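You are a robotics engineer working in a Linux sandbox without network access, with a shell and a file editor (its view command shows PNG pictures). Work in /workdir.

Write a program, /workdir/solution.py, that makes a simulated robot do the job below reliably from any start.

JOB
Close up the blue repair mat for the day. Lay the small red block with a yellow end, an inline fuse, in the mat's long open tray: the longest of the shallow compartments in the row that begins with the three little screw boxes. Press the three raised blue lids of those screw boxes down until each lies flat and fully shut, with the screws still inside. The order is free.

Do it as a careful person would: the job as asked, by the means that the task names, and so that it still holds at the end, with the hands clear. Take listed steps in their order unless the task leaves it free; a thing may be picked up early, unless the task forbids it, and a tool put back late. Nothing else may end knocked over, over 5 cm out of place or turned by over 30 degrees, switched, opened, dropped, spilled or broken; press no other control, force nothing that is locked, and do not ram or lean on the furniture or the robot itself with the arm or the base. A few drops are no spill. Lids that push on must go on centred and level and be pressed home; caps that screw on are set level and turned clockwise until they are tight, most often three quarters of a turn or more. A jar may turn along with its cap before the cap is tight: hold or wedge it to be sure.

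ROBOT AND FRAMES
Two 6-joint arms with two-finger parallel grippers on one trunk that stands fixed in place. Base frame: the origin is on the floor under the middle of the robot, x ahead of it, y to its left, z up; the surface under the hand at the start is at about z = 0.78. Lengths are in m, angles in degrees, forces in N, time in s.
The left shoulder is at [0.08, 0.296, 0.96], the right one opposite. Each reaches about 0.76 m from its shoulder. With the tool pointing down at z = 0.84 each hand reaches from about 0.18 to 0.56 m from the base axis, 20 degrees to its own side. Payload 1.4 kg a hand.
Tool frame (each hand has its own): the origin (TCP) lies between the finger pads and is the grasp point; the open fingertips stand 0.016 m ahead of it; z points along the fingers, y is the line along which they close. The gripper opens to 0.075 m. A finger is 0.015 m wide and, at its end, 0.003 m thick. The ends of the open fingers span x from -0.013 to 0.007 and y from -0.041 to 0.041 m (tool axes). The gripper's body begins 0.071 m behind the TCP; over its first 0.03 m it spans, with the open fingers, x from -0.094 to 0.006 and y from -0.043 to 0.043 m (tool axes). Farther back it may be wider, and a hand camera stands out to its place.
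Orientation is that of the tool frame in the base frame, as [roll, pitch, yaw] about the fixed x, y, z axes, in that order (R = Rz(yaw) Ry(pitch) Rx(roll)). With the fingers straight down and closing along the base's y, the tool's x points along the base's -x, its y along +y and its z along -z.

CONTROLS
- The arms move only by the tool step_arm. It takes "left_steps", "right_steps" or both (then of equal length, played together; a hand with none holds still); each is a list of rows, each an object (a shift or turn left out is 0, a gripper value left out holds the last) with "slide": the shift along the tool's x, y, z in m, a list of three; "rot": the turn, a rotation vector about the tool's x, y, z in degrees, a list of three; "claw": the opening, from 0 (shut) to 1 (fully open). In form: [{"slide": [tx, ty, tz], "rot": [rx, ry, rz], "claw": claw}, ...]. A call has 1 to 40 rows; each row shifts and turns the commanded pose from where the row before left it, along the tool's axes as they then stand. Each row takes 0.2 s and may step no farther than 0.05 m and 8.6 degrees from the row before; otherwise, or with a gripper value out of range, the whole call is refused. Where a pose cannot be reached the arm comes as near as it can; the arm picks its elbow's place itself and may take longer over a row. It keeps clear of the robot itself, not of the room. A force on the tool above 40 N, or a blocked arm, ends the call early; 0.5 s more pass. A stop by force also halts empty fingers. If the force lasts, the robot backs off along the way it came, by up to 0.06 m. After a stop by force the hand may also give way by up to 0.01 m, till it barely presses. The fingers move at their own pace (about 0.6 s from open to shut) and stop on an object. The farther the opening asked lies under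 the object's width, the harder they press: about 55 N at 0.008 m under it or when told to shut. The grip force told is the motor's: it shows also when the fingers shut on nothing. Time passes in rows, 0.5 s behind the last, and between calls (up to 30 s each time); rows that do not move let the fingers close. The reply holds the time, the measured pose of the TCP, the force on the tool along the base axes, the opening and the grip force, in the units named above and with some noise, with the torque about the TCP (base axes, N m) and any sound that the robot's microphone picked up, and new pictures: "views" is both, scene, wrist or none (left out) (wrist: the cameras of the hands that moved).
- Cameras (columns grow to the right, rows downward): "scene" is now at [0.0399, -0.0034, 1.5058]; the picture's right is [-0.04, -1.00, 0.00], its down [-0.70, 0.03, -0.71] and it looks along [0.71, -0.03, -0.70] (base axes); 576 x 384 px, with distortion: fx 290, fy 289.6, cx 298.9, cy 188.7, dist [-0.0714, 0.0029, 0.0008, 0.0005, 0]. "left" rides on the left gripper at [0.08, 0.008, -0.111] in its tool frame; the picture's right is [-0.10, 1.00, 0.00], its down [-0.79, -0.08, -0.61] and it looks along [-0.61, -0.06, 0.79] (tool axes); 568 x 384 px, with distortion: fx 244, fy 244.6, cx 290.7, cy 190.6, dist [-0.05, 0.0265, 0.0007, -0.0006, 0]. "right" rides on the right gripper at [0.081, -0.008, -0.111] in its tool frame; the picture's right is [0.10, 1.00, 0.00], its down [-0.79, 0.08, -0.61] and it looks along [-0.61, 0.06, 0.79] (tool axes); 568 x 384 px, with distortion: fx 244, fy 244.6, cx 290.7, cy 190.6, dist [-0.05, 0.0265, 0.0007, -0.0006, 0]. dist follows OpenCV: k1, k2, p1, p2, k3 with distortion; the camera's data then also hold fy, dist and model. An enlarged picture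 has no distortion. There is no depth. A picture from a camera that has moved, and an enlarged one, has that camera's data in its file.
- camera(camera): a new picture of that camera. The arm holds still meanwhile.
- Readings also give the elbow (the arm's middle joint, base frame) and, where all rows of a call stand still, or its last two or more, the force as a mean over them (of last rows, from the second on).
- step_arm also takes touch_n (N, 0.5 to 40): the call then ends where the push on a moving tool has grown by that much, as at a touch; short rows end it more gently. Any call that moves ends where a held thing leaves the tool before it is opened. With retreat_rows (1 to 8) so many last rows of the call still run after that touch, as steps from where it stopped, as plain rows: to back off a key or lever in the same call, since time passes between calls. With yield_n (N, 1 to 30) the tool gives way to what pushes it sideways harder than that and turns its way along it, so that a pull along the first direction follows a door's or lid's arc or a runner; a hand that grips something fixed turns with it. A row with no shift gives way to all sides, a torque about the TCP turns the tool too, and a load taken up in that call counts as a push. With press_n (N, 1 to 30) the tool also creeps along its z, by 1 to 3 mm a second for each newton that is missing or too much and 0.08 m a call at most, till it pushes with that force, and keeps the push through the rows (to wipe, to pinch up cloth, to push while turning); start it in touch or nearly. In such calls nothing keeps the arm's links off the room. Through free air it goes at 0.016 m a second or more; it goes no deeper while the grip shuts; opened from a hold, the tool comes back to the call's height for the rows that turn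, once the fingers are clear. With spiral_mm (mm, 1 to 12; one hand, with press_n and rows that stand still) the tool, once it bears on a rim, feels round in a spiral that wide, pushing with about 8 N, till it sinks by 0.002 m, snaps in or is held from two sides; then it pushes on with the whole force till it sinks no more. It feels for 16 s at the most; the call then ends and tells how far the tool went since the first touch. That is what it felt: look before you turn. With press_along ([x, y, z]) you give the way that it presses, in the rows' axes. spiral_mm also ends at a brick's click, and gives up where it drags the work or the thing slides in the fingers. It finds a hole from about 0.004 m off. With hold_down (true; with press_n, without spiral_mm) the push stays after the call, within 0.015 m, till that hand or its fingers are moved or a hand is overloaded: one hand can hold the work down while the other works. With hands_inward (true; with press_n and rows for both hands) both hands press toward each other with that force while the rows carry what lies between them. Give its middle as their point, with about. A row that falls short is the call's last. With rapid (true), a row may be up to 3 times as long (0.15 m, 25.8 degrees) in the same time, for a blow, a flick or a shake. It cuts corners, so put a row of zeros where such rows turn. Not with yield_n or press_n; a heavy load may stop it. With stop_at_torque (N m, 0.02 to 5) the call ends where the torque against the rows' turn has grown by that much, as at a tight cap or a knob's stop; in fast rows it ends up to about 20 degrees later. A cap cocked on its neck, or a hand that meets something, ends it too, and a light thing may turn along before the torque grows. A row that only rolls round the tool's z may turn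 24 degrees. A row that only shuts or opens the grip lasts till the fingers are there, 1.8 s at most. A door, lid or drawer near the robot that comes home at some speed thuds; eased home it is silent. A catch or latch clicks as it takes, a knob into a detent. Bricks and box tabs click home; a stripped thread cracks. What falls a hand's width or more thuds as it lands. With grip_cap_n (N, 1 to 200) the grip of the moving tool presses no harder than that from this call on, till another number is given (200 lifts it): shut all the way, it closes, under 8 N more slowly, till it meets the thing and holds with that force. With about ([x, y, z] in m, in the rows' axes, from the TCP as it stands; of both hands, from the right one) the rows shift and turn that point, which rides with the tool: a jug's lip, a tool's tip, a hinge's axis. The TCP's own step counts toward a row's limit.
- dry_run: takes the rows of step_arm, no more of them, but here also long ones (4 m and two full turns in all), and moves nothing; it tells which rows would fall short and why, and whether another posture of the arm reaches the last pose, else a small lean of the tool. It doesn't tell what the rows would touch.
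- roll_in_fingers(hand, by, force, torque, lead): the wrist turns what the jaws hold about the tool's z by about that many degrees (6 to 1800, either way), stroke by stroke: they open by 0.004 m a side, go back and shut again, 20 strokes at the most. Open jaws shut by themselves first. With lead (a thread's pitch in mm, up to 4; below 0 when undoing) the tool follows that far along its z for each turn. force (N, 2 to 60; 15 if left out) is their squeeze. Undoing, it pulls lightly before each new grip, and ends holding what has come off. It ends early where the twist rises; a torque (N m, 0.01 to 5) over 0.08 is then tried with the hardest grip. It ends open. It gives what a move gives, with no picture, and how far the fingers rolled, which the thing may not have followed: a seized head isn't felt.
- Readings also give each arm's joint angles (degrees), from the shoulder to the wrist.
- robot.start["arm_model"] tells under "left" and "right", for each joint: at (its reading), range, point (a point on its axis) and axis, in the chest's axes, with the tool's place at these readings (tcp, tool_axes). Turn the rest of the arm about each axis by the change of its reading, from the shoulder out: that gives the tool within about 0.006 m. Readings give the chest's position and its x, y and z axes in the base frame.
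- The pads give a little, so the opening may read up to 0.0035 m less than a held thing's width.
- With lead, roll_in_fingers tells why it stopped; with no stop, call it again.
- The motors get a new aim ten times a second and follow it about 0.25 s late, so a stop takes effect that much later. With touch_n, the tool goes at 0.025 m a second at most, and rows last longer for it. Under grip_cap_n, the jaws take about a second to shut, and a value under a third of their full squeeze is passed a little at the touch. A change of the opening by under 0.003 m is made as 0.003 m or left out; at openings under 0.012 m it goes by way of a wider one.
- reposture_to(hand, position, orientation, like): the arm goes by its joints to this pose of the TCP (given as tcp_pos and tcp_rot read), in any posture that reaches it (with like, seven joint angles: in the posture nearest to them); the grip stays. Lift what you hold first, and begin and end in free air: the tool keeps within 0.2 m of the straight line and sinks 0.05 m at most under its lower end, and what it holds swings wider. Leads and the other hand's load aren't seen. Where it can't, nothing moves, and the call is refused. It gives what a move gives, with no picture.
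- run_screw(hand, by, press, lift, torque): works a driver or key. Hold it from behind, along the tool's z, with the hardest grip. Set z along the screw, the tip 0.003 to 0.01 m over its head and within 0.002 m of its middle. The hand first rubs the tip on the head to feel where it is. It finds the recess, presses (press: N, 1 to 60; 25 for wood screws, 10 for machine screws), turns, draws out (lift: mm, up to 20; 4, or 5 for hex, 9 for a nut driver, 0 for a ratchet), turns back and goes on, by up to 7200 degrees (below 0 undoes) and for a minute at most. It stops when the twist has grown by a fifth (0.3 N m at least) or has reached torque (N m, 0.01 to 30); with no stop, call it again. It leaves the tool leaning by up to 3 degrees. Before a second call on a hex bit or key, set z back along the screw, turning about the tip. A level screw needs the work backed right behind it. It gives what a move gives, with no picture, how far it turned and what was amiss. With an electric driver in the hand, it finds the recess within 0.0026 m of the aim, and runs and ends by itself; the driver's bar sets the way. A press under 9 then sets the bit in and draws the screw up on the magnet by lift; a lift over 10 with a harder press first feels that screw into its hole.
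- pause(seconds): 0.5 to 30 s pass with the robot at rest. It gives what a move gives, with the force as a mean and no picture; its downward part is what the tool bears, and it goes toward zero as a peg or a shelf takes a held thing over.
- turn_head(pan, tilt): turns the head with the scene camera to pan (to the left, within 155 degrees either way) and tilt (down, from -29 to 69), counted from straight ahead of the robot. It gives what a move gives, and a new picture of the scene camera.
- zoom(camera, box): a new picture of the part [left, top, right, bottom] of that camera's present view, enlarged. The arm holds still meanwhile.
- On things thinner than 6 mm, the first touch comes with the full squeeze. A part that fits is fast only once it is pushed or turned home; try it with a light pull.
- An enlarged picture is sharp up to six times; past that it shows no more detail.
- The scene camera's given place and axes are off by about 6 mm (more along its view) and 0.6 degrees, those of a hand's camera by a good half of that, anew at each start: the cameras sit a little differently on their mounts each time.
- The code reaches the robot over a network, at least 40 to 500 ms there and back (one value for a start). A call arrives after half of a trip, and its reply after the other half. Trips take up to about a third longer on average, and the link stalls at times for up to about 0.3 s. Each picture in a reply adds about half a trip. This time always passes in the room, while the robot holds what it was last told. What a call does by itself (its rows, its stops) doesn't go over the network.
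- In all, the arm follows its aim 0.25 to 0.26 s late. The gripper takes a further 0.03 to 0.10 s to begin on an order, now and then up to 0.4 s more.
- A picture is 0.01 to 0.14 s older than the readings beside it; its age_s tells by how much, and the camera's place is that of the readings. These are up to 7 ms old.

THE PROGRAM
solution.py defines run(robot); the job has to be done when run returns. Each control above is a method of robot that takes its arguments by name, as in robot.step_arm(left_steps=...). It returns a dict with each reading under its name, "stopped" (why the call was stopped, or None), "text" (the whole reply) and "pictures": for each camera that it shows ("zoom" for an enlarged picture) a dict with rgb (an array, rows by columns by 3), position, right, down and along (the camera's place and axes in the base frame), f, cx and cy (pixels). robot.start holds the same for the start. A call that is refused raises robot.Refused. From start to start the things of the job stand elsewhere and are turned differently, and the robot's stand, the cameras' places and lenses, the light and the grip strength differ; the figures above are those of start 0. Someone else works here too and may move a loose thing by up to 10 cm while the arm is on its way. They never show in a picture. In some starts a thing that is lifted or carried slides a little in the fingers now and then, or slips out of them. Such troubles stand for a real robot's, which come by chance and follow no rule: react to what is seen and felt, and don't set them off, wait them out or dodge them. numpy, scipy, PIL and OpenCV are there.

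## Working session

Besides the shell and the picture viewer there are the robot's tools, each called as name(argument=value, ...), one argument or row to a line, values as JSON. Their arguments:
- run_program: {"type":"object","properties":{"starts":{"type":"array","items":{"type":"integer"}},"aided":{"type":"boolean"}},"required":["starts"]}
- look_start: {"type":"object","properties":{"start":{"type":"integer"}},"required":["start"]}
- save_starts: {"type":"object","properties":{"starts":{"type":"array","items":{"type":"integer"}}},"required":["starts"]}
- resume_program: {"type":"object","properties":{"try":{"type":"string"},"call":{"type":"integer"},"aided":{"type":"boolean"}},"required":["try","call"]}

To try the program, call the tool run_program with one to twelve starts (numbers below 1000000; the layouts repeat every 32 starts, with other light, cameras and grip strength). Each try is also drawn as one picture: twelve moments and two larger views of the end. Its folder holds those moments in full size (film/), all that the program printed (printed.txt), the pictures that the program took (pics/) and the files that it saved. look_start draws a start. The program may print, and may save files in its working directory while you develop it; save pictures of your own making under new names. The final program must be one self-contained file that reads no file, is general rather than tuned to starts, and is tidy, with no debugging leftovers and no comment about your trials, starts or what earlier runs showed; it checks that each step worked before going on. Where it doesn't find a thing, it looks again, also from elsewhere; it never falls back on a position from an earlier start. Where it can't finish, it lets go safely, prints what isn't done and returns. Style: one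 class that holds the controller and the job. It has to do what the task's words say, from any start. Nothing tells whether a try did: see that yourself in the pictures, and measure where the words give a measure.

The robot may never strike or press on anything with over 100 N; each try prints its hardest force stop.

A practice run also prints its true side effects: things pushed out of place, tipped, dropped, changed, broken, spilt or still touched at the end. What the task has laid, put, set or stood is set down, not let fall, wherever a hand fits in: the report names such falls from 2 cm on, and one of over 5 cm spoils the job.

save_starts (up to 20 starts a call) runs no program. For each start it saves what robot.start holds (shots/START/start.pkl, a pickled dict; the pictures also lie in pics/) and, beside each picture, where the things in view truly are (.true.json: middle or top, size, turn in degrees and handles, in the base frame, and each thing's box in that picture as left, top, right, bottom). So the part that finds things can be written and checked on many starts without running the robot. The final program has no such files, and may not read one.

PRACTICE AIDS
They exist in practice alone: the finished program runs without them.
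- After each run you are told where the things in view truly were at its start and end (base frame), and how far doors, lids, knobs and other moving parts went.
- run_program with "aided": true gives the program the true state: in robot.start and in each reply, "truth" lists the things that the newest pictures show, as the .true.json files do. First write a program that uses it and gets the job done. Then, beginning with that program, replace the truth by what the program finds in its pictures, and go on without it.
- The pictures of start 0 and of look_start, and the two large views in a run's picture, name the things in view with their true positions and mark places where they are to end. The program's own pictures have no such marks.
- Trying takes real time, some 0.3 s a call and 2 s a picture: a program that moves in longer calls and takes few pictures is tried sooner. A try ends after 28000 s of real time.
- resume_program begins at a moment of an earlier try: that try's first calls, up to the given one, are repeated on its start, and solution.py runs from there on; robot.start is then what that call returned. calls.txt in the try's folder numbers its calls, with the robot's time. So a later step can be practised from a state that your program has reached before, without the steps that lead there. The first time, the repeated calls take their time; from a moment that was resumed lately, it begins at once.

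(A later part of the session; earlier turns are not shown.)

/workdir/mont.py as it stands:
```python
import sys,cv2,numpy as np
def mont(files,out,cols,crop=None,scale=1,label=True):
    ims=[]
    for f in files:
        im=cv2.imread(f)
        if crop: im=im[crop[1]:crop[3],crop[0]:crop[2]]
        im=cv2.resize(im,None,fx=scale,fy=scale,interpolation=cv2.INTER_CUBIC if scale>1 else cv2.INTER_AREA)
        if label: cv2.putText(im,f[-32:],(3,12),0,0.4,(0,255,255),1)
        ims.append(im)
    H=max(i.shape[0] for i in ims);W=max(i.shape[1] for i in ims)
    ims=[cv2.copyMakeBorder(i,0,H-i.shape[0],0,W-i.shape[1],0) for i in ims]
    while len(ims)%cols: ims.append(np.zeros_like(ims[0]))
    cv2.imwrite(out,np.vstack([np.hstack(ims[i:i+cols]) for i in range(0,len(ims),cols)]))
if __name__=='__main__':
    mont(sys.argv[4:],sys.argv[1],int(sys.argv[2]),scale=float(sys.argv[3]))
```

View /workdir/v/a.png

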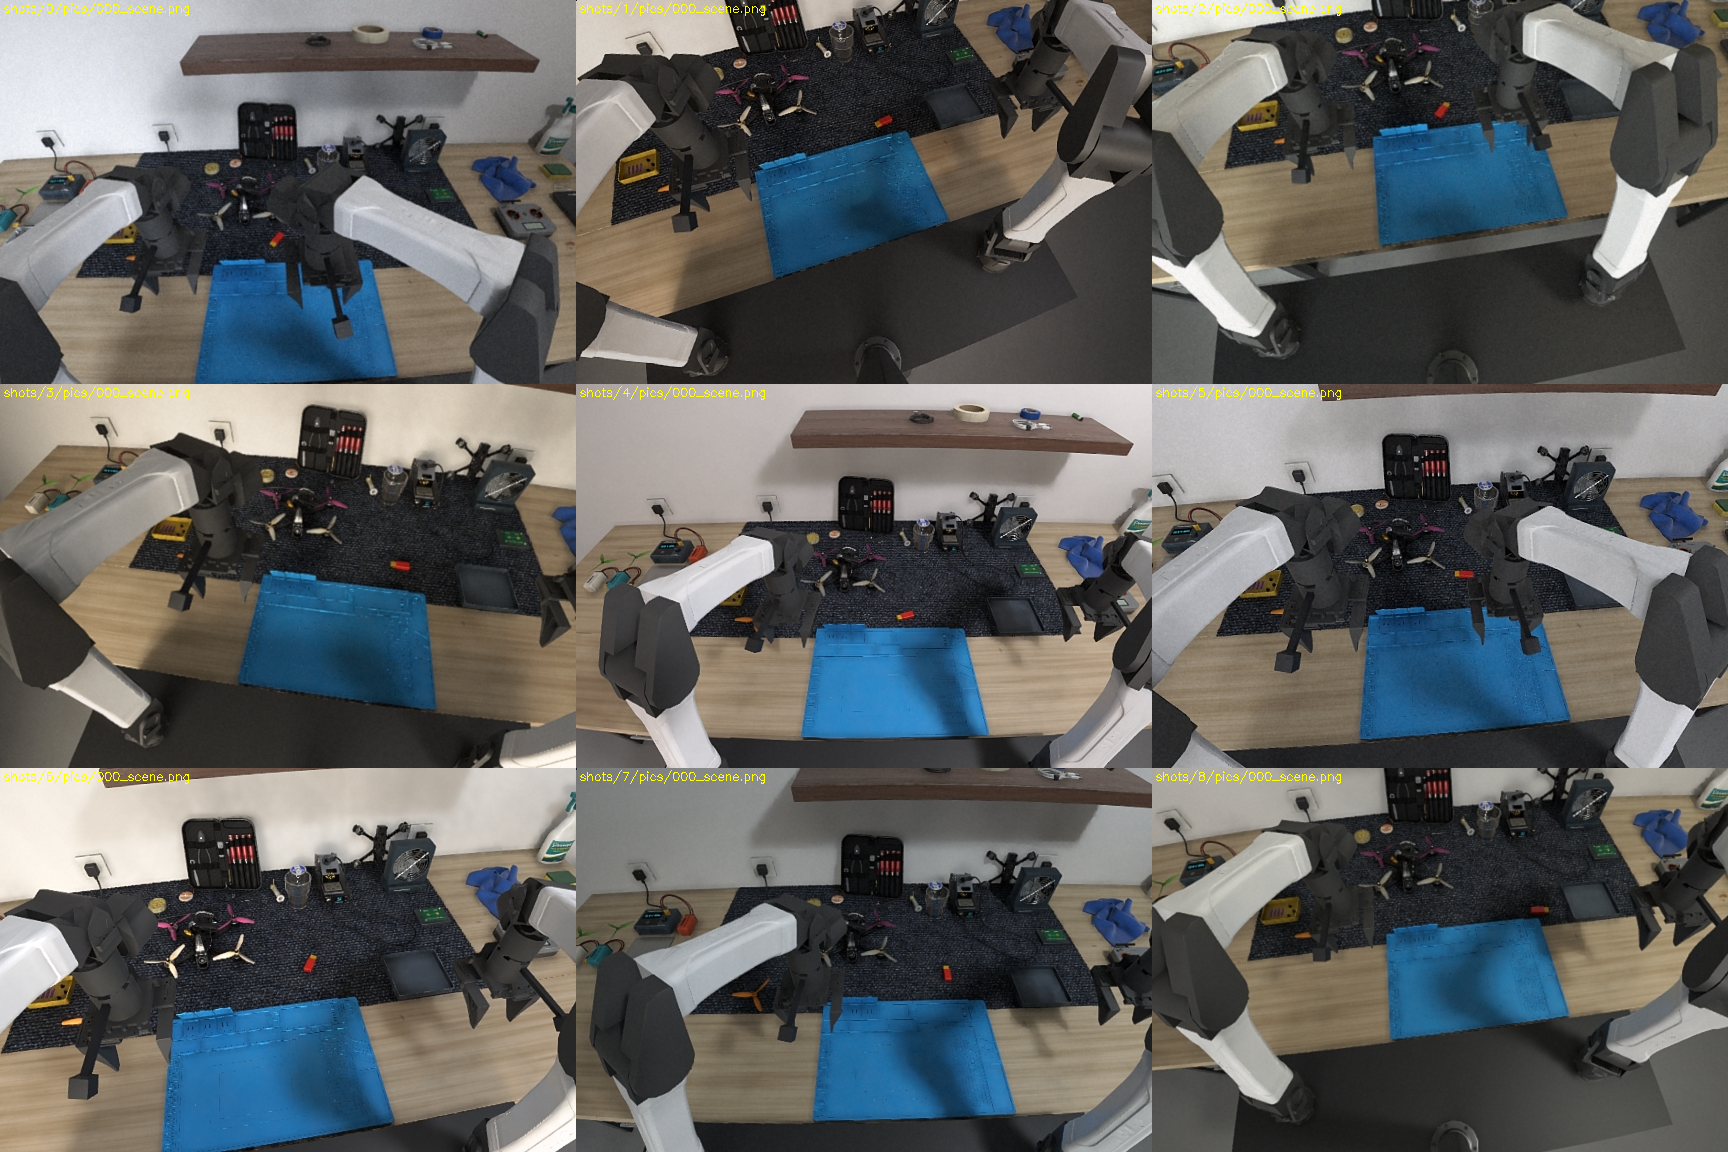

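View /workdir/v/b.png

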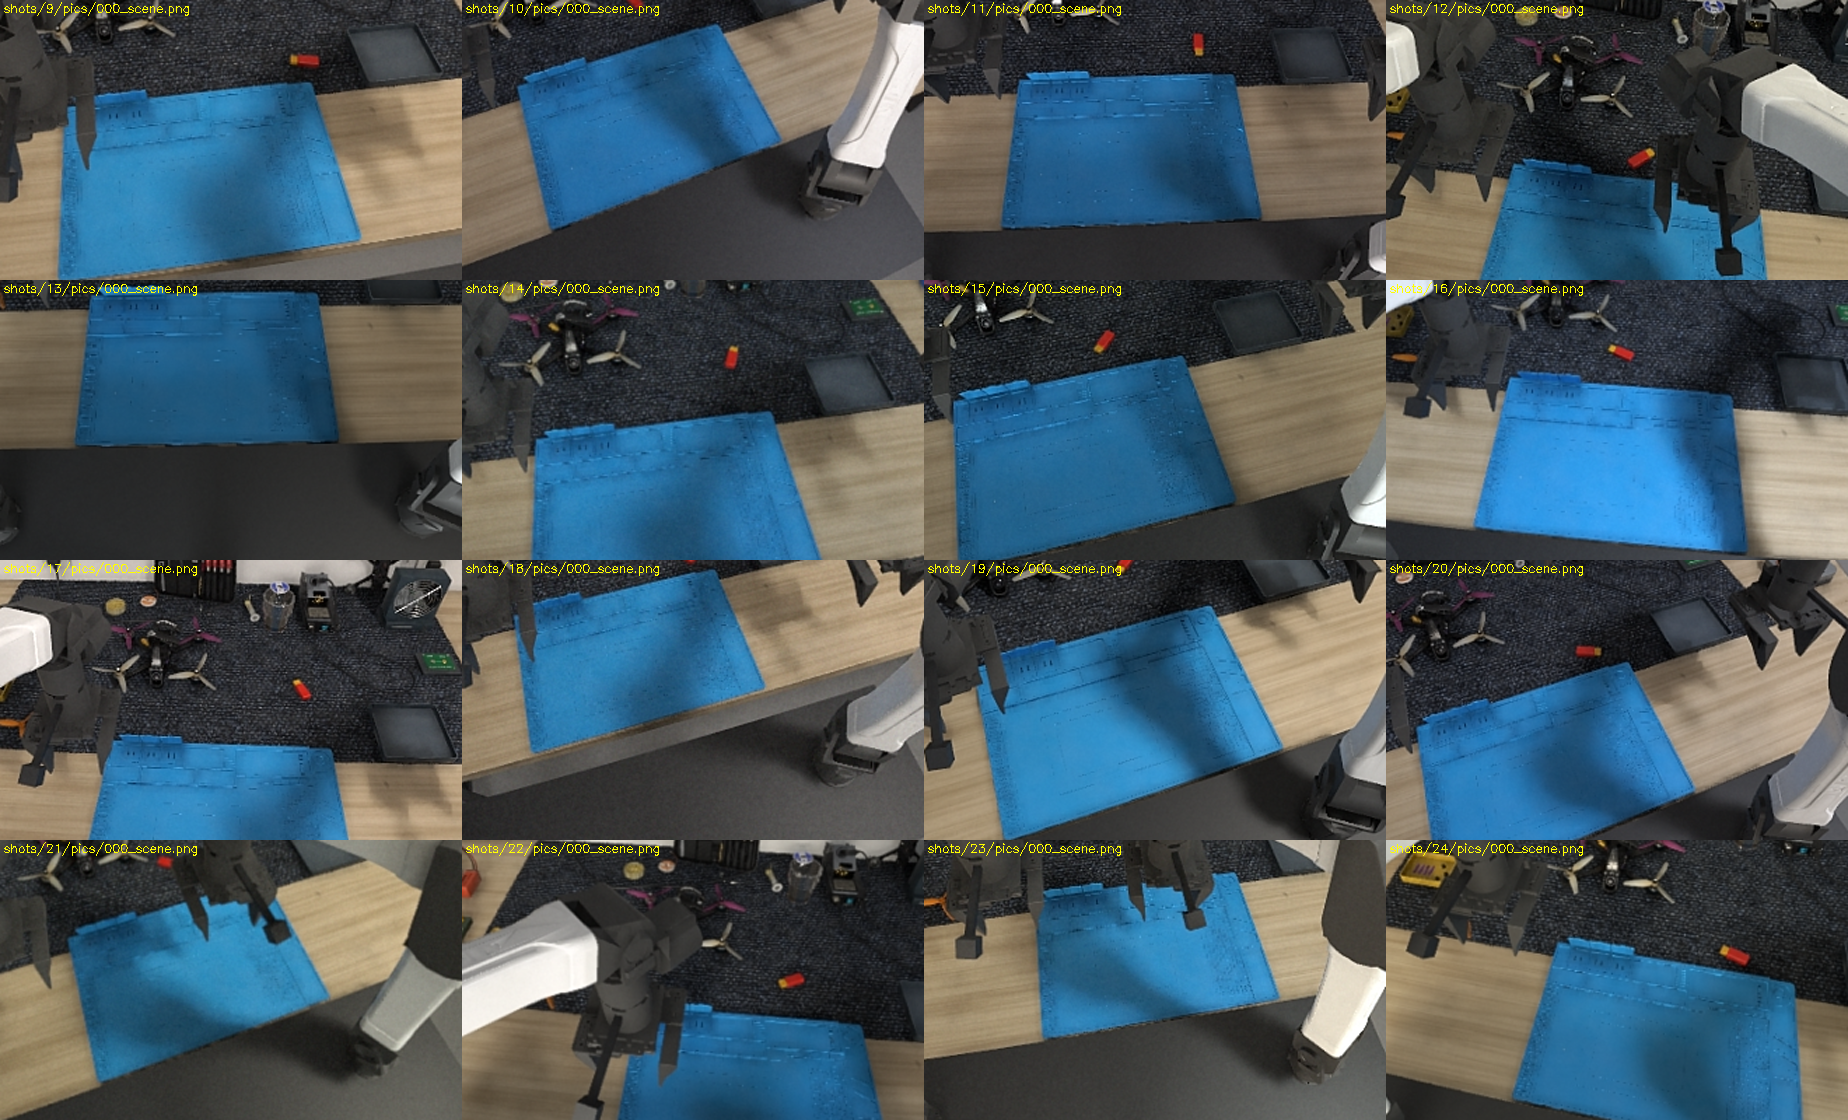

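```bash
cd /workdir; cat > solution.py <<'E'
import numpy as np, cv2, pickle
from scipy.spatial.transform import Rotation as Rot
def pose(r,h): return np.array(r[h+'_tcp_pos']), Rot.from_euler('xyz',r[h+'_tcp_rot'],degrees=True).as_matrix()
def proj(pic,P):
    d=np.array(P)-pic['position']; z=d@pic['along']; x=d@pic['right']/z; y=d@pic['down']/z
    k=pic.get('dist',[0]*5); r=x*x+y*y; s=1+k[0]*r+k[1]*r*r
    return pic['cx']+pic['f']*x*s, pic['cy']+pic.get('fy',pic['f'])*y*s
def run(robot):
    r=robot.start
    T={t['name']:t for t in r['truth']} if isinstance(r['truth'],list) else r['truth']
    print(r['truth'])
    r=robot.turn_head(pan=0,tilt=58); print(r['text']); print(r.keys())
    pic=r['pictures']['scene']
    for name,P,w in [('lids',T['second screw box lid']['pivot'],48),('tray',T['long mat tray']['top'],48),('fuse',T['inline fuse']['centre'],48),('mat',T['silicone repair mat']['centre'],130)]:
        u,v=proj(pic,P)
        z=robot.zoom(camera='scene',box=[int(u-w),int(v-w*2/3),int(u+w),int(v+w*2/3)])
        print(z['text']); print({k:(v if k!='rgb' else v.shape) for k,v in z['pictures']['zoom'].items()})
    def go(h,p,R,claw=1,views='wrist'):
        nonlocal r
        p0,R0=pose(r,h)
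        rv=Rot.from_matrix(R0.T@R).as_rotvec()
        n=int(max(np.linalg.norm(p-p0)/0.03,np.degrees(np.linalg.norm(rv))/7,1))+1
        rows=[];Rc=R0
        for i in range(n):
            rows.append(dict(slide=(Rc.T@(p-p0)/n).tolist(),rot=np.degrees(rv/n).tolist(),claw=claw)); Rc=Rc@Rot.from_rotvec(rv/n).as_matrix()
        r=robot.step_arm(**{h+'_steps':rows},views=views); print('to',p); print(r['text'])
    D=np.diag([-1.,1,-1])
    pv=np.array(T['second screw box lid']['pivot'])
    go('left',pv+[-0.06,0,0.12],D)
    robot.zoom(camera='left',box=[150,60,430,250])
    go('left',pv+[-0.06,0,0.12],D,claw=0)
    robot.zoom(camera='left',box=[150,60,430,250])
    go('left',pv+[-0.08,0,0.05],D,claw=1)
    robot.zoom(camera='left',box=[150,60,430,250])
    tr=np.array(T['long mat tray']['top'])
    go('right',tr+[0,0,0.12],D)
    go('right',tr+[0,0,0.08],Rot.from_euler('z',90,degrees=True).as_matrix()@D,views='both')
    go('right',tr+[0,0,0.08],Rot.from_euler('z',90,degrees=True).as_matrix()@D,claw=0.3,views='both')
    print(r['truth'])
E
```

```text
(no output)
```

run_program(
  starts=[4],
  aided=true,
)

```text
start 4: the program ran to its end; ended at 15 s after 14 calls; force stops 0; side effects: none; picture: runs/003_start4/film.png
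truly, at the start (base frame, m): inline fuse middle [0.53, -0.099, 0.786], turned 107.0 degrees; long mat tray top [0.447, -0.139, 0.783], turned -90.0 degrees; first screw box lid middle [0.474, 0.129, 0.815], turned to 70.0 degrees (shut 0.0, open 150.0); second screw box lid middle [0.474, 0.089, 0.815], turned to 70.0 degrees (shut 0.0, open 150.0); third screw box lid middle [0.474, 0.047, 0.815], turned to 70.0 degrees (shut 0.0, open 150.0); propeller tray middle [0.527, -0.45, 0.789], turned -90.0 degrees; silicone repair mat middle [0.335, -0.05, 0.784], turned -90.0 degrees; clockwise spare propeller middle [0.521, 0.369, 0.784], turned -40.0 degrees; anticlockwise propeller middle [0.648, 0.2, 0.812], turned -90.0 degrees; front right motor middle [0.651, 0.188, 0.799], turned to -0.0 degrees (shut 0.0, open 360.0); throttle stick middle [0.591, -0.768, 0.84], turned to -0.0 degrees (shut 0.0, open 48.0); propeller nut middle [0.654, 0.009, 0.818], turned -90.0 degrees; clockwise propeller middle [0.661, 0.018, 0.812], turned -90.0 degrees; front left motor middle [0.654, 0.009, 0.799], turned to -0.0 degrees (shut 0.0, open 360.0); spare nut middle [0.597, 0.476, 0.786], turned -90.0 degrees; spare nut middle [0.613, 0.462, 0.786], turned -67.0 degrees
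truly, at the end (base frame, m): inline fuse middle [0.53, -0.099, 0.786], turned 107.0 degrees; long mat tray top [0.447, -0.139, 0.783], turned -90.0 degrees; first screw box lid middle [0.474, 0.129, 0.815], turned to 70.0 degrees (shut 0.0, open 150.0); second screw box lid middle [0.474, 0.089, 0.815], turned to 70.0 degrees (shut 0.0, open 150.0); third screw box lid middle [0.474, 0.047, 0.815], turned to 70.0 degrees (shut 0.0, open 150.0); M2 x 8 screw middle [0.457, 0.094, 0.785], turned -90.0 degrees; M2 x 8 screw middle [0.457, 0.083, 0.785], turned -90.0 degrees; M2 x 6 screw middle [0.458, 0.123, 0.785], turned -90.0 degrees; M2 x 6 screw middle [0.458, 0.134, 0.785], turned -90.0 degrees; M2 x 10 screw middle [0.456, 0.053, 0.785], turned -90.0 degrees; M2 x 10 screw middle [0.456, 0.042, 0.785], turned -90.0 degrees; silicone repair mat middle [0.335, -0.05, 0.784], turned -90.0 degrees; propeller nut middle [0.654, 0.009, 0.818], turned -90.0 degrees; clockwise propeller middle [0.661, 0.018, 0.812], turned -90.0 degrees; propeller nut middle [0.651, 0.188, 0.818], turned -90.0 degrees; anticlockwise propeller middle [0.648, 0.2, 0.812], turned -90.0 degrees
truly, parts that move: first screw box lid turns from 0 (shut) to 150 (open) degrees: 70 at the start, 70 to 70 on the way, 70 at the end; second screw box lid turns from 0 (shut) to 150 (open) degrees: 70 at the start, 70 to 70 on the way, 70 at the end; third screw box lid turns from 0 (shut) to 150 (open) degrees: 70 at the start, 70 to 70 on the way, 70 at the end; front right motor turns from 0 (shut) to 360 (open) degrees: -0 at the start, -0 to -0 on the way, -0 at the end; throttle stick turns from 0 (shut) to 48 (open) degrees: -0 at the start, -0 to -0 on the way, -0 at the end; front left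 motor turns from 0 (shut) to 360 (open) degrees: -0 at the start, -0 to -0 on the way, -0 at the end
: 'inline fuse', 'centre': [0.53, -0.099, 0.786], 'size': [0.053, 0.02, 0.013], 'yaw': 107.0, 'tilt': 0, 'foot_top_z': [0.78, 0.793]}, {'name': 'long mat tray', 'top': [0.447, -0.139, 0.783], 'size': [0.11, 0.048], 'yaw': -90.0}, {'name': 'first screw box lid', 'centre': [0.474, 0.129, 0.815], 'handles': [[0.464, 0.129, 0.842]], 'moves': 'turns', 'axis': [0.0, 1.0, 0.0], 'pivot': [0.484, 0.129, 0.79], 'now': 70.0, 'shut_open': [0.0, 150.0]}, {'name': 'second screw box lid', 'centre': [0.474, 0.089, 0.815], 'handles': [[0.464, 0.089, 0.842]], 'moves': 'turns', 'axis': [0.0, 1.0, 0.0], 'pivot': [0.484, 0.089, 0.79], 'now': 70.0, 'shut_open': [0.0, 150.0]}, {'name': 'third screw box lid', 'centre': [0.474, 0.047, 0.815], 'handles': [[0.464, 0.047, 0.842]], 'moves': 'turns', 'axis': [0.0, 1.0, 0.0], 'pivot': [0.484, 0.047, 0.79], 'now': 70.0, 'shut_open': [0.0, 150.0]}, {'name': 'M2 x 8 screw', 'centre': [0.457, 0.094, 0.785], 'size': [0.004, 0.003, 0.01], 'yaw': -90.0, 'tilt': 90, 'foot_top_z': [0.783, 0.786]}, {'name': 'M2 x 8 screw', 'centre': [0.457, 0.083, 0.785], 'size': [0.004, 0.003, 0.01], 'yaw': -90.0, 'tilt': 90, 'foot_top_z': [0.783, 0.786]}, {'name': 'M2 x 6 screw', 'centre': [0.458, 0.123, 0.785], 'size': [0.004, 0.003, 0.008], 'yaw': -90.0, 'tilt': 90, 'foot_top_z': [0.783, 0.786]}, {'name': 'M2 x 6 screw', 'centre': [0.458, 0.134, 0.785], 'size': [0.004, 0.003, 0.008], 'yaw': -90.0, 'tilt': 90, 'foot_top_z': [0.783, 0.786]}, {'name': 'M2 x 10 screw', 'centre': [0.456, 0.053, 0.785], 'size': [0.004, 0.003, 0.012], 'yaw': -90.0, 'tilt': 90, 'foot_top_z': [0.783, 0.786]}, {'name': 'M2 x 10 screw', 'centre': [0.456, 0.042, 0.785], 'size': [0.004, 0.003, 0.012], 'yaw':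 -90.0, 'tilt': 90, 'foot_top_z': [0.783, 0.786]}, {'name': 'silicone repair mat', 'centre': [0.335, -0.05, 0.784], 'size': [0.45, 0.3, 0.009], 'yaw': -90.0, 'tilt': 0, 'foot_top_z': [0.78, 0.789]}, {'name': 'propeller nut', 'centre': [0.654, 0.009, 0.818], 'size': [0.009, 0.008, 0.007], 'yaw': -90.0, 'tilt': 0, 'foot_top_z': [0.814, 0.822]}, {'name': 'clockwise propeller', 'centre': [0.661, 0.018, 0.812], 'size': [0.108, 0.11, 0.008], 'yaw': -90.0, 'tilt': 0, 'foot_top_z': [0.808, 0.816]}, {'name': 'propeller nut', 'centre': [0.651, 0.188, 0.818], 'size': [0.009, 0.008, 0.007], 'yaw': -90.0, 'tilt': 0, 'foot_top_z': [0.814, 0.822]}, {'name': 'anticlockwise propeller', 'centre': [0.648, 0.2, 0.812], 'size': [0.104, 0.113, 0.008], 'yaw': -90.0, 'tilt': 0, 'foot_top_z': [0.808, 0.816]}]
```

```bash
cd /workdir; ls runs/003_start4 runs/003_start4/pics; cat runs/003_start4/calls.txt | cut -c1-200; cut -c1-600 runs/003_start4/printed.txt | head -150
```

```text
runs/003_start4:
calls.txt
film
film.png
pics
printed.txt
solution.py

runs/003_start4/pics:
000_left.json
000_left.png
000_right.json
000_right.png
000_scene.json
000_scene.png
001_scene.json
001_scene.png
002_zoom.json
002_zoom.png
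003_zoom.json
003_zoom.png
004_zoom.json
004_zoom.png
005_zoom.json
005_zoom.png
006_left.json
006_left.png
007_zoom.json
007_zoom.png
008_left.json
008_left.png
009_zoom.json
009_zoom.png
010_left.json
010_left.png
012_zoom.json
012_zoom.png
013_right.json
013_right.png
014_right.json
014_right.png
014_scene.json
014_scene.png
015_right.json
015_right.png
015_scene.json
015_scene.png
1 1.2 s turn_head
2 1.4 s zoom
3 1.6 s zoom
4 1.8 s zoom
5 2.0 s zoom
6 3.7 s step_arm
7 3.9 s zoom
8 5.5 s step_arm
9 5.7 s zoom
10 7.0 s step_arm
11 7.4 s zoom
12 10.7 s step_arm
13 14.0 s step_arm
14 15.2 s step_arm
[{'name': 'inline fuse', 'centre': [0.53, -0.099, 0.786], 'size': [0.053, 0.02, 0.013], 'yaw': 107.0, 'tilt': 0, 'foot_top_z': [0.78, 0.793]}, {'name': 'long mat tray', 'top': [0.447, -0.139, 0.783], 'size': [0.11, 0.048], 'yaw': -90.0}, {'name': 'first screw box lid', 'centre': [0.474, 0.129, 0.815], 'handles': [[0.464, 0.129, 0.842]], 'moves': 'turns', 'axis': [0.0, 1.0, 0.0], 'pivot': [0.484, 0.129, 0.79], 'now': 70.0, 'shut_open': [0.0, 150.0]}, {'name': 'second screw box lid', 'centre': [0.474, 0.089, 0.815], 'handles': [[0.464, 0.089, 0.842]], 'moves': 'turns', 'axis': [0.0, 1.0, 0.0], '
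time: 1.2
left_tcp_pos: [0.3464, 0.1937, 0.9538]
left_tcp_rot: [179.5, 0.6, -180.0]
left_force: [0.5, 0.3, -0.8]
left_torque: [-0.02, 0.0, -0.01]
left_finger_gap: 0.0751
left_finger_force: 0.1
left_joint angles: [18.1, 16.2, 0.0, 91.8, 71.5, 90.7, 18.1]
left_elbow: [0.149, 0.271, 1.213]
right_tcp_pos: [0.3494, -0.4929, 0.9541]
right_tcp_rot: [-179.1, 0.2, 179.8]
right_force: [-0.6, -0.8, -0.2]
right_torque: [0.02, 0.01, 0.01]
right_finger_gap: 0.0751
right_finger_force: 0.1
right_joint angles: [-29.8, 24.8, 0.0, 80.2, 74.4, 90.7, -29.6]
right_elbow: [0.1731, -0.3651, 1.2]
chest position: [-0.0001, 0.0001, 0.9599]
chest axes: [[1.0, 0.0, 0.0], [0.0, 1.0, 0.0], [0.0, 0.0, 1.0]]
head pan, tilt: [0.0, 58.0]
dict_keys(['stopped', 'text', 'time', 'left_tcp_pos', 'left_tcp_rot', 'left_force', 'left_torque', 'left_finger_gap', 'left_finger_force', 'left_joint angles', 'left_elbow', 'right_tcp_pos', 'right_tcp_rot', 'right_force', 'right_torque', 'right_finger_gap', 'right_finger_force', 'right_joint angles', 'right_elbow', 'chest position', 'chest axes', 'head pan, tilt', 'truth', 'pictures'])
5.95 times; it has an f, cx and cy of its own
{'position': array([ 0.026, -0.   ,  1.487]), 'right': array([-8.e-04, -1.e+00,  0.e+00]), 'down': array([-8.48e-01,  7.00e-04, -5.30e-01]), 'along': array([ 5.30e-01, -4.00e-04, -8.48e-01]), 'f': 1629.9, 'cx': 467.3, 'cy': 232.4, 'age_s': 0.043, 'rgb': (384, 576, 3)}
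5.95 times; it has an f, cx and cy of its own
{'position': array([ 0.026, -0.   ,  1.487]), 'right': array([-8.e-04, -1.e+00,  0.e+00]), 'down': array([-8.48e-01,  7.00e-04, -5.30e-01]), 'along': array([ 5.30e-01, -4.00e-04, -8.48e-01]), 'f': 1629.9, 'cx': 11.0, 'cy': 160.2, 'age_s': 0.043, 'rgb': (384, 576, 3)}
5.95 times; it has an f, cx and cy of its own
{'position': array([ 0.026, -0.   ,  1.487]), 'right': array([-8.e-04, -1.e+00,  0.e+00]), 'down': array([-8.48e-01,  7.00e-04, -5.30e-01]), 'along': array([ 5.30e-01, -4.00e-04, -8.48e-01]), 'f': 1629.9, 'cx': 101.2, 'cy': 304.6, 'age_s': 0.023, 'rgb': (384, 576, 3)}
2.13 times; it has an f, cx and cy of its own
{'position': array([ 0.026, -0.   ,  1.487]), 'right': array([-8.e-04, -1.e+00,  0.e+00]), 'down': array([-8.48e-01,  7.00e-04, -5.30e-01]), 'along': array([ 5.30e-01, -4.00e-04, -8.48e-01]), 'f': 584.4, 'cx': 249.2, 'cy': 104.3, 'age_s': 0.022, 'rgb': (384, 576, 3)}
to [0.424 0.089 0.91 ]
time: 3.7
left_tcp_pos: [0.4247, 0.091, 0.9112]
left_tcp_rot: [-179.6, 0.7, 179.9]
left_force: [-8.9, 5.2, -1.9]
left_torque: [-0.02, -0.05, -0.07]
left_finger_gap: 0.0751
left_finger_force: 0.0
left_joint angles: [27.1, 44.0, 0.0, 59.3, 75.9, 90.0, 27.0]
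left_elbow: [0.2411, 0.207, 1.15]
right_tcp_pos: [0.3494, -0.4929, 0.9541]
right_tcp_rot: [-179.1, 0.2, 179.8]
right_force: [-0.2, 0.5, -0.3]
right_torque: [0.0, 0.03, 0.02]
right_finger_gap: 0.0751
right_finger_force: 0.1
right_joint angles: [-29.8, 24.8, 0.0, 80.2, 74.4, 90.7, -29.6]
right_elbow: [0.1731, -0.3651, 1.2]
left joints allow a turn about the tool's z of: [150.0, -90.0]
chest position: [-0.0001, 0.0001, 0.9599]
chest axes: [[1.0, 0.0, 0.0], [0.0, 1.0, 0.0], [0.0, 0.0, 1.0]]
head pan, tilt: [0.0, 58.0]
to [0.424 0.089 0.91 ]
time: 5.5
left_tcp_pos: [0.4228, 0.0878, 0.9109]
left_tcp_rot: [179.9, -0.2, -180.0]
left_force: [-1.2, 0.4, 1.6]
left_torque: [0.02, 0.0, -0.02]
left_finger_gap: 0.0
left_finger_force: 40.6
left_joint angles: [27.6, 45.3, 0.0, 57.2, 77.7, 90.0, 27.5]
left_elbow: [0.2442, 0.2041, 1.1461]
right_tcp_pos: [0.3494, -0.4929, 0.9541]
right_tcp_rot: [-179.1, 0.2, 179.8]
right_force: [0.8, 0.3, -0.6]
right_torque: [0.04, 0.02, -0.01]
right_finger_gap: 0.0751
right_finger_force: 0.0
right_joint angles: [-29.8, 24.8, 0.0, 80.2, 74.4, 90.7, -29.6]
right_elbow: [0.1731, -0.3651, 1.2]
left joints allow a turn about the tool's z of: [150.0, -90.0]
chest position: [-0.0001, 0.0001, 0.9599]
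chest axes: [[1.0, 0.0, 0.0], [0.0, 1.0, 0.0], [0.0, 0.0, 1.0]]
head pan, tilt: [0.0, 58.0]
to [0.404 0.089 0.84 ]
time: 7.0
left_tcp_pos: [0.4025, 0.0898, 0.8313]
left_tcp_rot: [179.2, -1.3, -179.8]
left_force: [7.3, -2.2, -0.5]
left_torque: [0.04, 0.06, -0.07]
left_finger_gap: 0.0751
left_finger_force: 0.1
left_joint angles: [28.5, 44.8, 0.0, 76.7, 60.0, 90.1, 28.7]
left_elbow: [0.241, 0.202, 1.147]
right_tcp_pos: [0.3494, -0.4929, 0.9541]
right_tcp_rot: [-179.1, 0.2, 179.8]
right_force: [0.0, -0.7, 0.5]
right_torque: [0.01, 0.01, 0.03]
right_finger_gap: 0.0751
right_finger_force: 0.2
right_joint angles: [-29.8, 24.8, 0.0, 80.2, 74.4, 90.7, -29.6]
right_elbow: [0.1731, -0.3651, 1.2]
left joints allow a turn about the tool's z of: [150.0, -90.0]
chest position: [-0.0001, 0.0001, 0.9599]
chest axes: [[1.0, 0.0, 0.0], [0.0, 1.0, 0.0], [0.0, 0.0, 1.0]]
head pan, tilt: [0.0, 58.0]
to [ 0.447 -0.139  0.903]
time: 10.7
left_tcp_pos: [0.4022, 0.0899, 0.8314]
left_tcp_rot: [179.2, -1.3, -179.8]
left_force: [6.3, -2.1, -0.9]
left_torque: [-0.01, 0.02, -0.06]
left_finger_gap: 0.0751
left_finger_force: 0.0
left_joint angles: [28.5, 44.7, 0.0, 76.8, 60.1, 90.1, 28.7]
left_elbow: [0.241, 0.202, 1.1479]
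right_tcp_pos: [0.444, -0.1391, 0.9065]
right_tcp_rot: [179.7, 0.2, -179.8]
right_force: [-10.7, -4.8, -1.5]
right_torque: [0.05, -0.01, 0.01]
right_finger_gap: 0.0751
right_finger_force: 0.1
right_joint angles: [20.6, 44.1, 0.0, 60.2, 75.4, 89.8, 20.4]
right_elbow: [0.251, -0.228, 1.1501]
right joints allow a turn about the tool's z of: [100.0, -140.0]
chest position: [-0.0001, 0.0001, 0.9599]
chest axes: [[1.0, 0.0, 0.0], [0.0, 1.0, 0.0], [0.0, 0.0, 1.0]]
head pan, tilt: [0.0, 58.0]
to [ 0.447 -0.139  0.863]
time: 14.0
left_tcp_pos: [0.4021, 0.0899, 0.8315]
left_tcp_rot: [179.2, -1.3, -179.8]
left_force: [5.6, -2.3, -0.8]
left_torque: [0.01, 0.03, -0.03]
left_finger_gap: 0.0751
left_finger_force: 0.1
left_joint angles: [28.5, 44.7, 0.0, 76.8, 60.1, 90.1, 28.7]
left_elbow: [0.241, 0.202, 1.1479]
right_tcp_pos: [0.4488, -0.1416, 0.8553]
right_tcp_rot: [179.0, -0.5, -90.9]
right_force: [-2.8, -1.4, -0.4]
right_torque: [-0.01, -0.05, -0.08]
right_finger_gap: 0.0751
right_finger_force: 0.1
right_joint angles: [27.5, 42.6, 0.0, 74.8, 63.8, 90.0, -61.7]
right_elbow: [0.2358, -0.2081, 1.154]
right joints allow a turn about the tool's z of: [190.0, -50.0]
chest position: [-0.0001, 0.0001, 0.9599]
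chest axes: [[1.0, 0.0, 0.0], [0.0, 1.0, 0.0], [0.0, 0.0, 1.0]]
head pan, tilt: [0.0, 58.0]
to [ 0.447 -0.139  0.863]
time: 15.2
left_tcp_pos: [0.4021, 0.0899, 0.8316]
left_tcp_rot: [179.2, -1.3, -179.8]
left_force: [5.6, -2.3, -0.2]
left_torque: [0.01, 0.06, -0.05]
left_finger_gap: 0.0751
left_finger_force: 0.1
left_joint angles: [28.5, 44.7, 0.0, 76.8, 60.1, 90.1, 28.7]
left_elbow: [0.241, 0.202, 1.1479]
```

View /workdir/runs/003_start4/film.png

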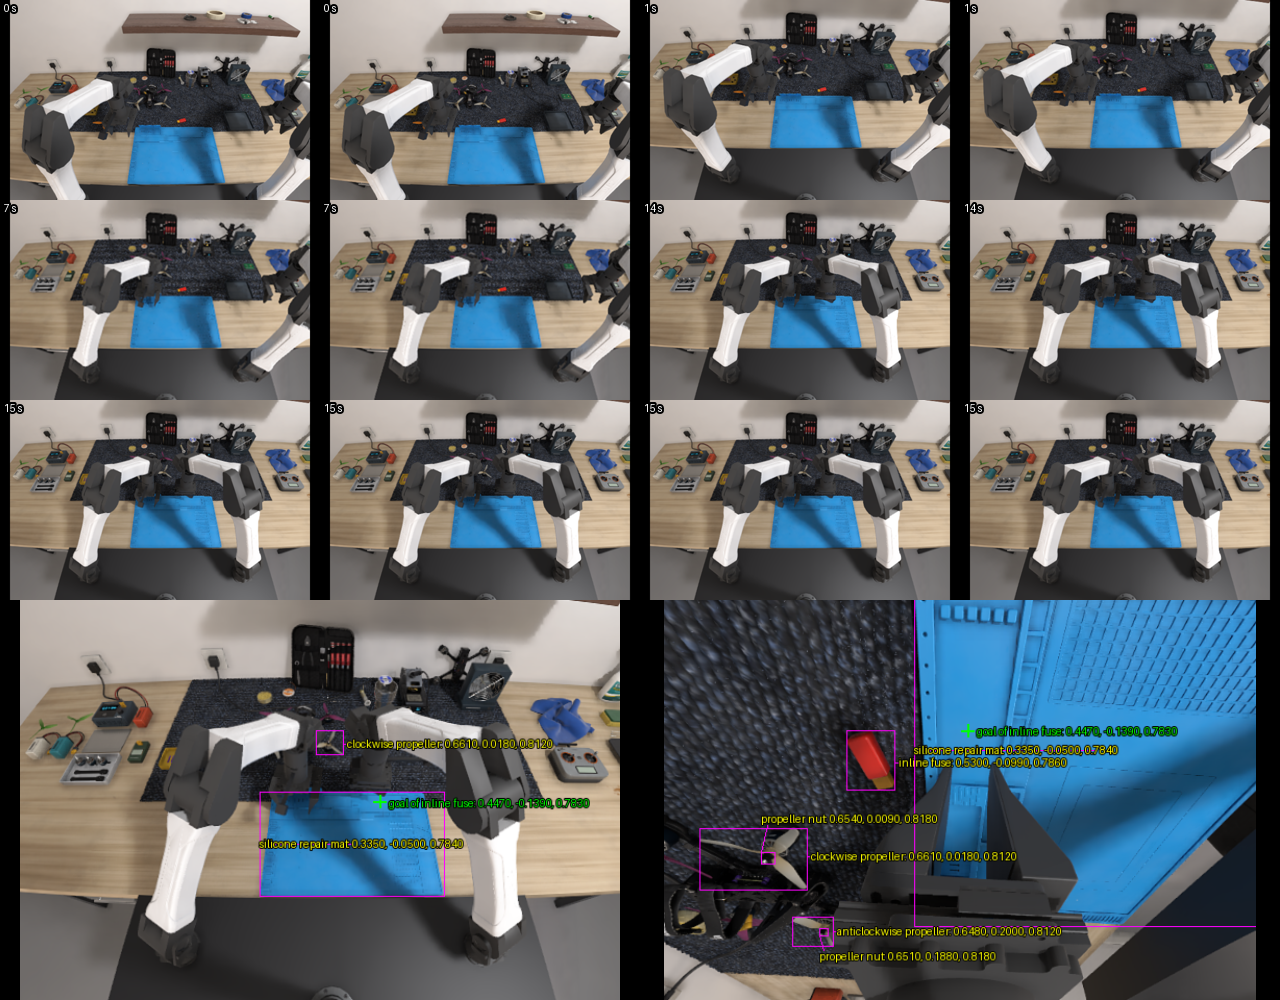

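```bash
cd /workdir; p=runs/003_start4/pics; python3 mont.py v/a.png 3 1 $p/00{2,3,4,5}_zoom.png $p/006_left.png $p/007_zoom.png $p/008_left.png $p/009_zoom.png $p/010_left.png $p/012_zoom.png $p/013_right.png $p/014_right.png
```

```text
(no output)
```

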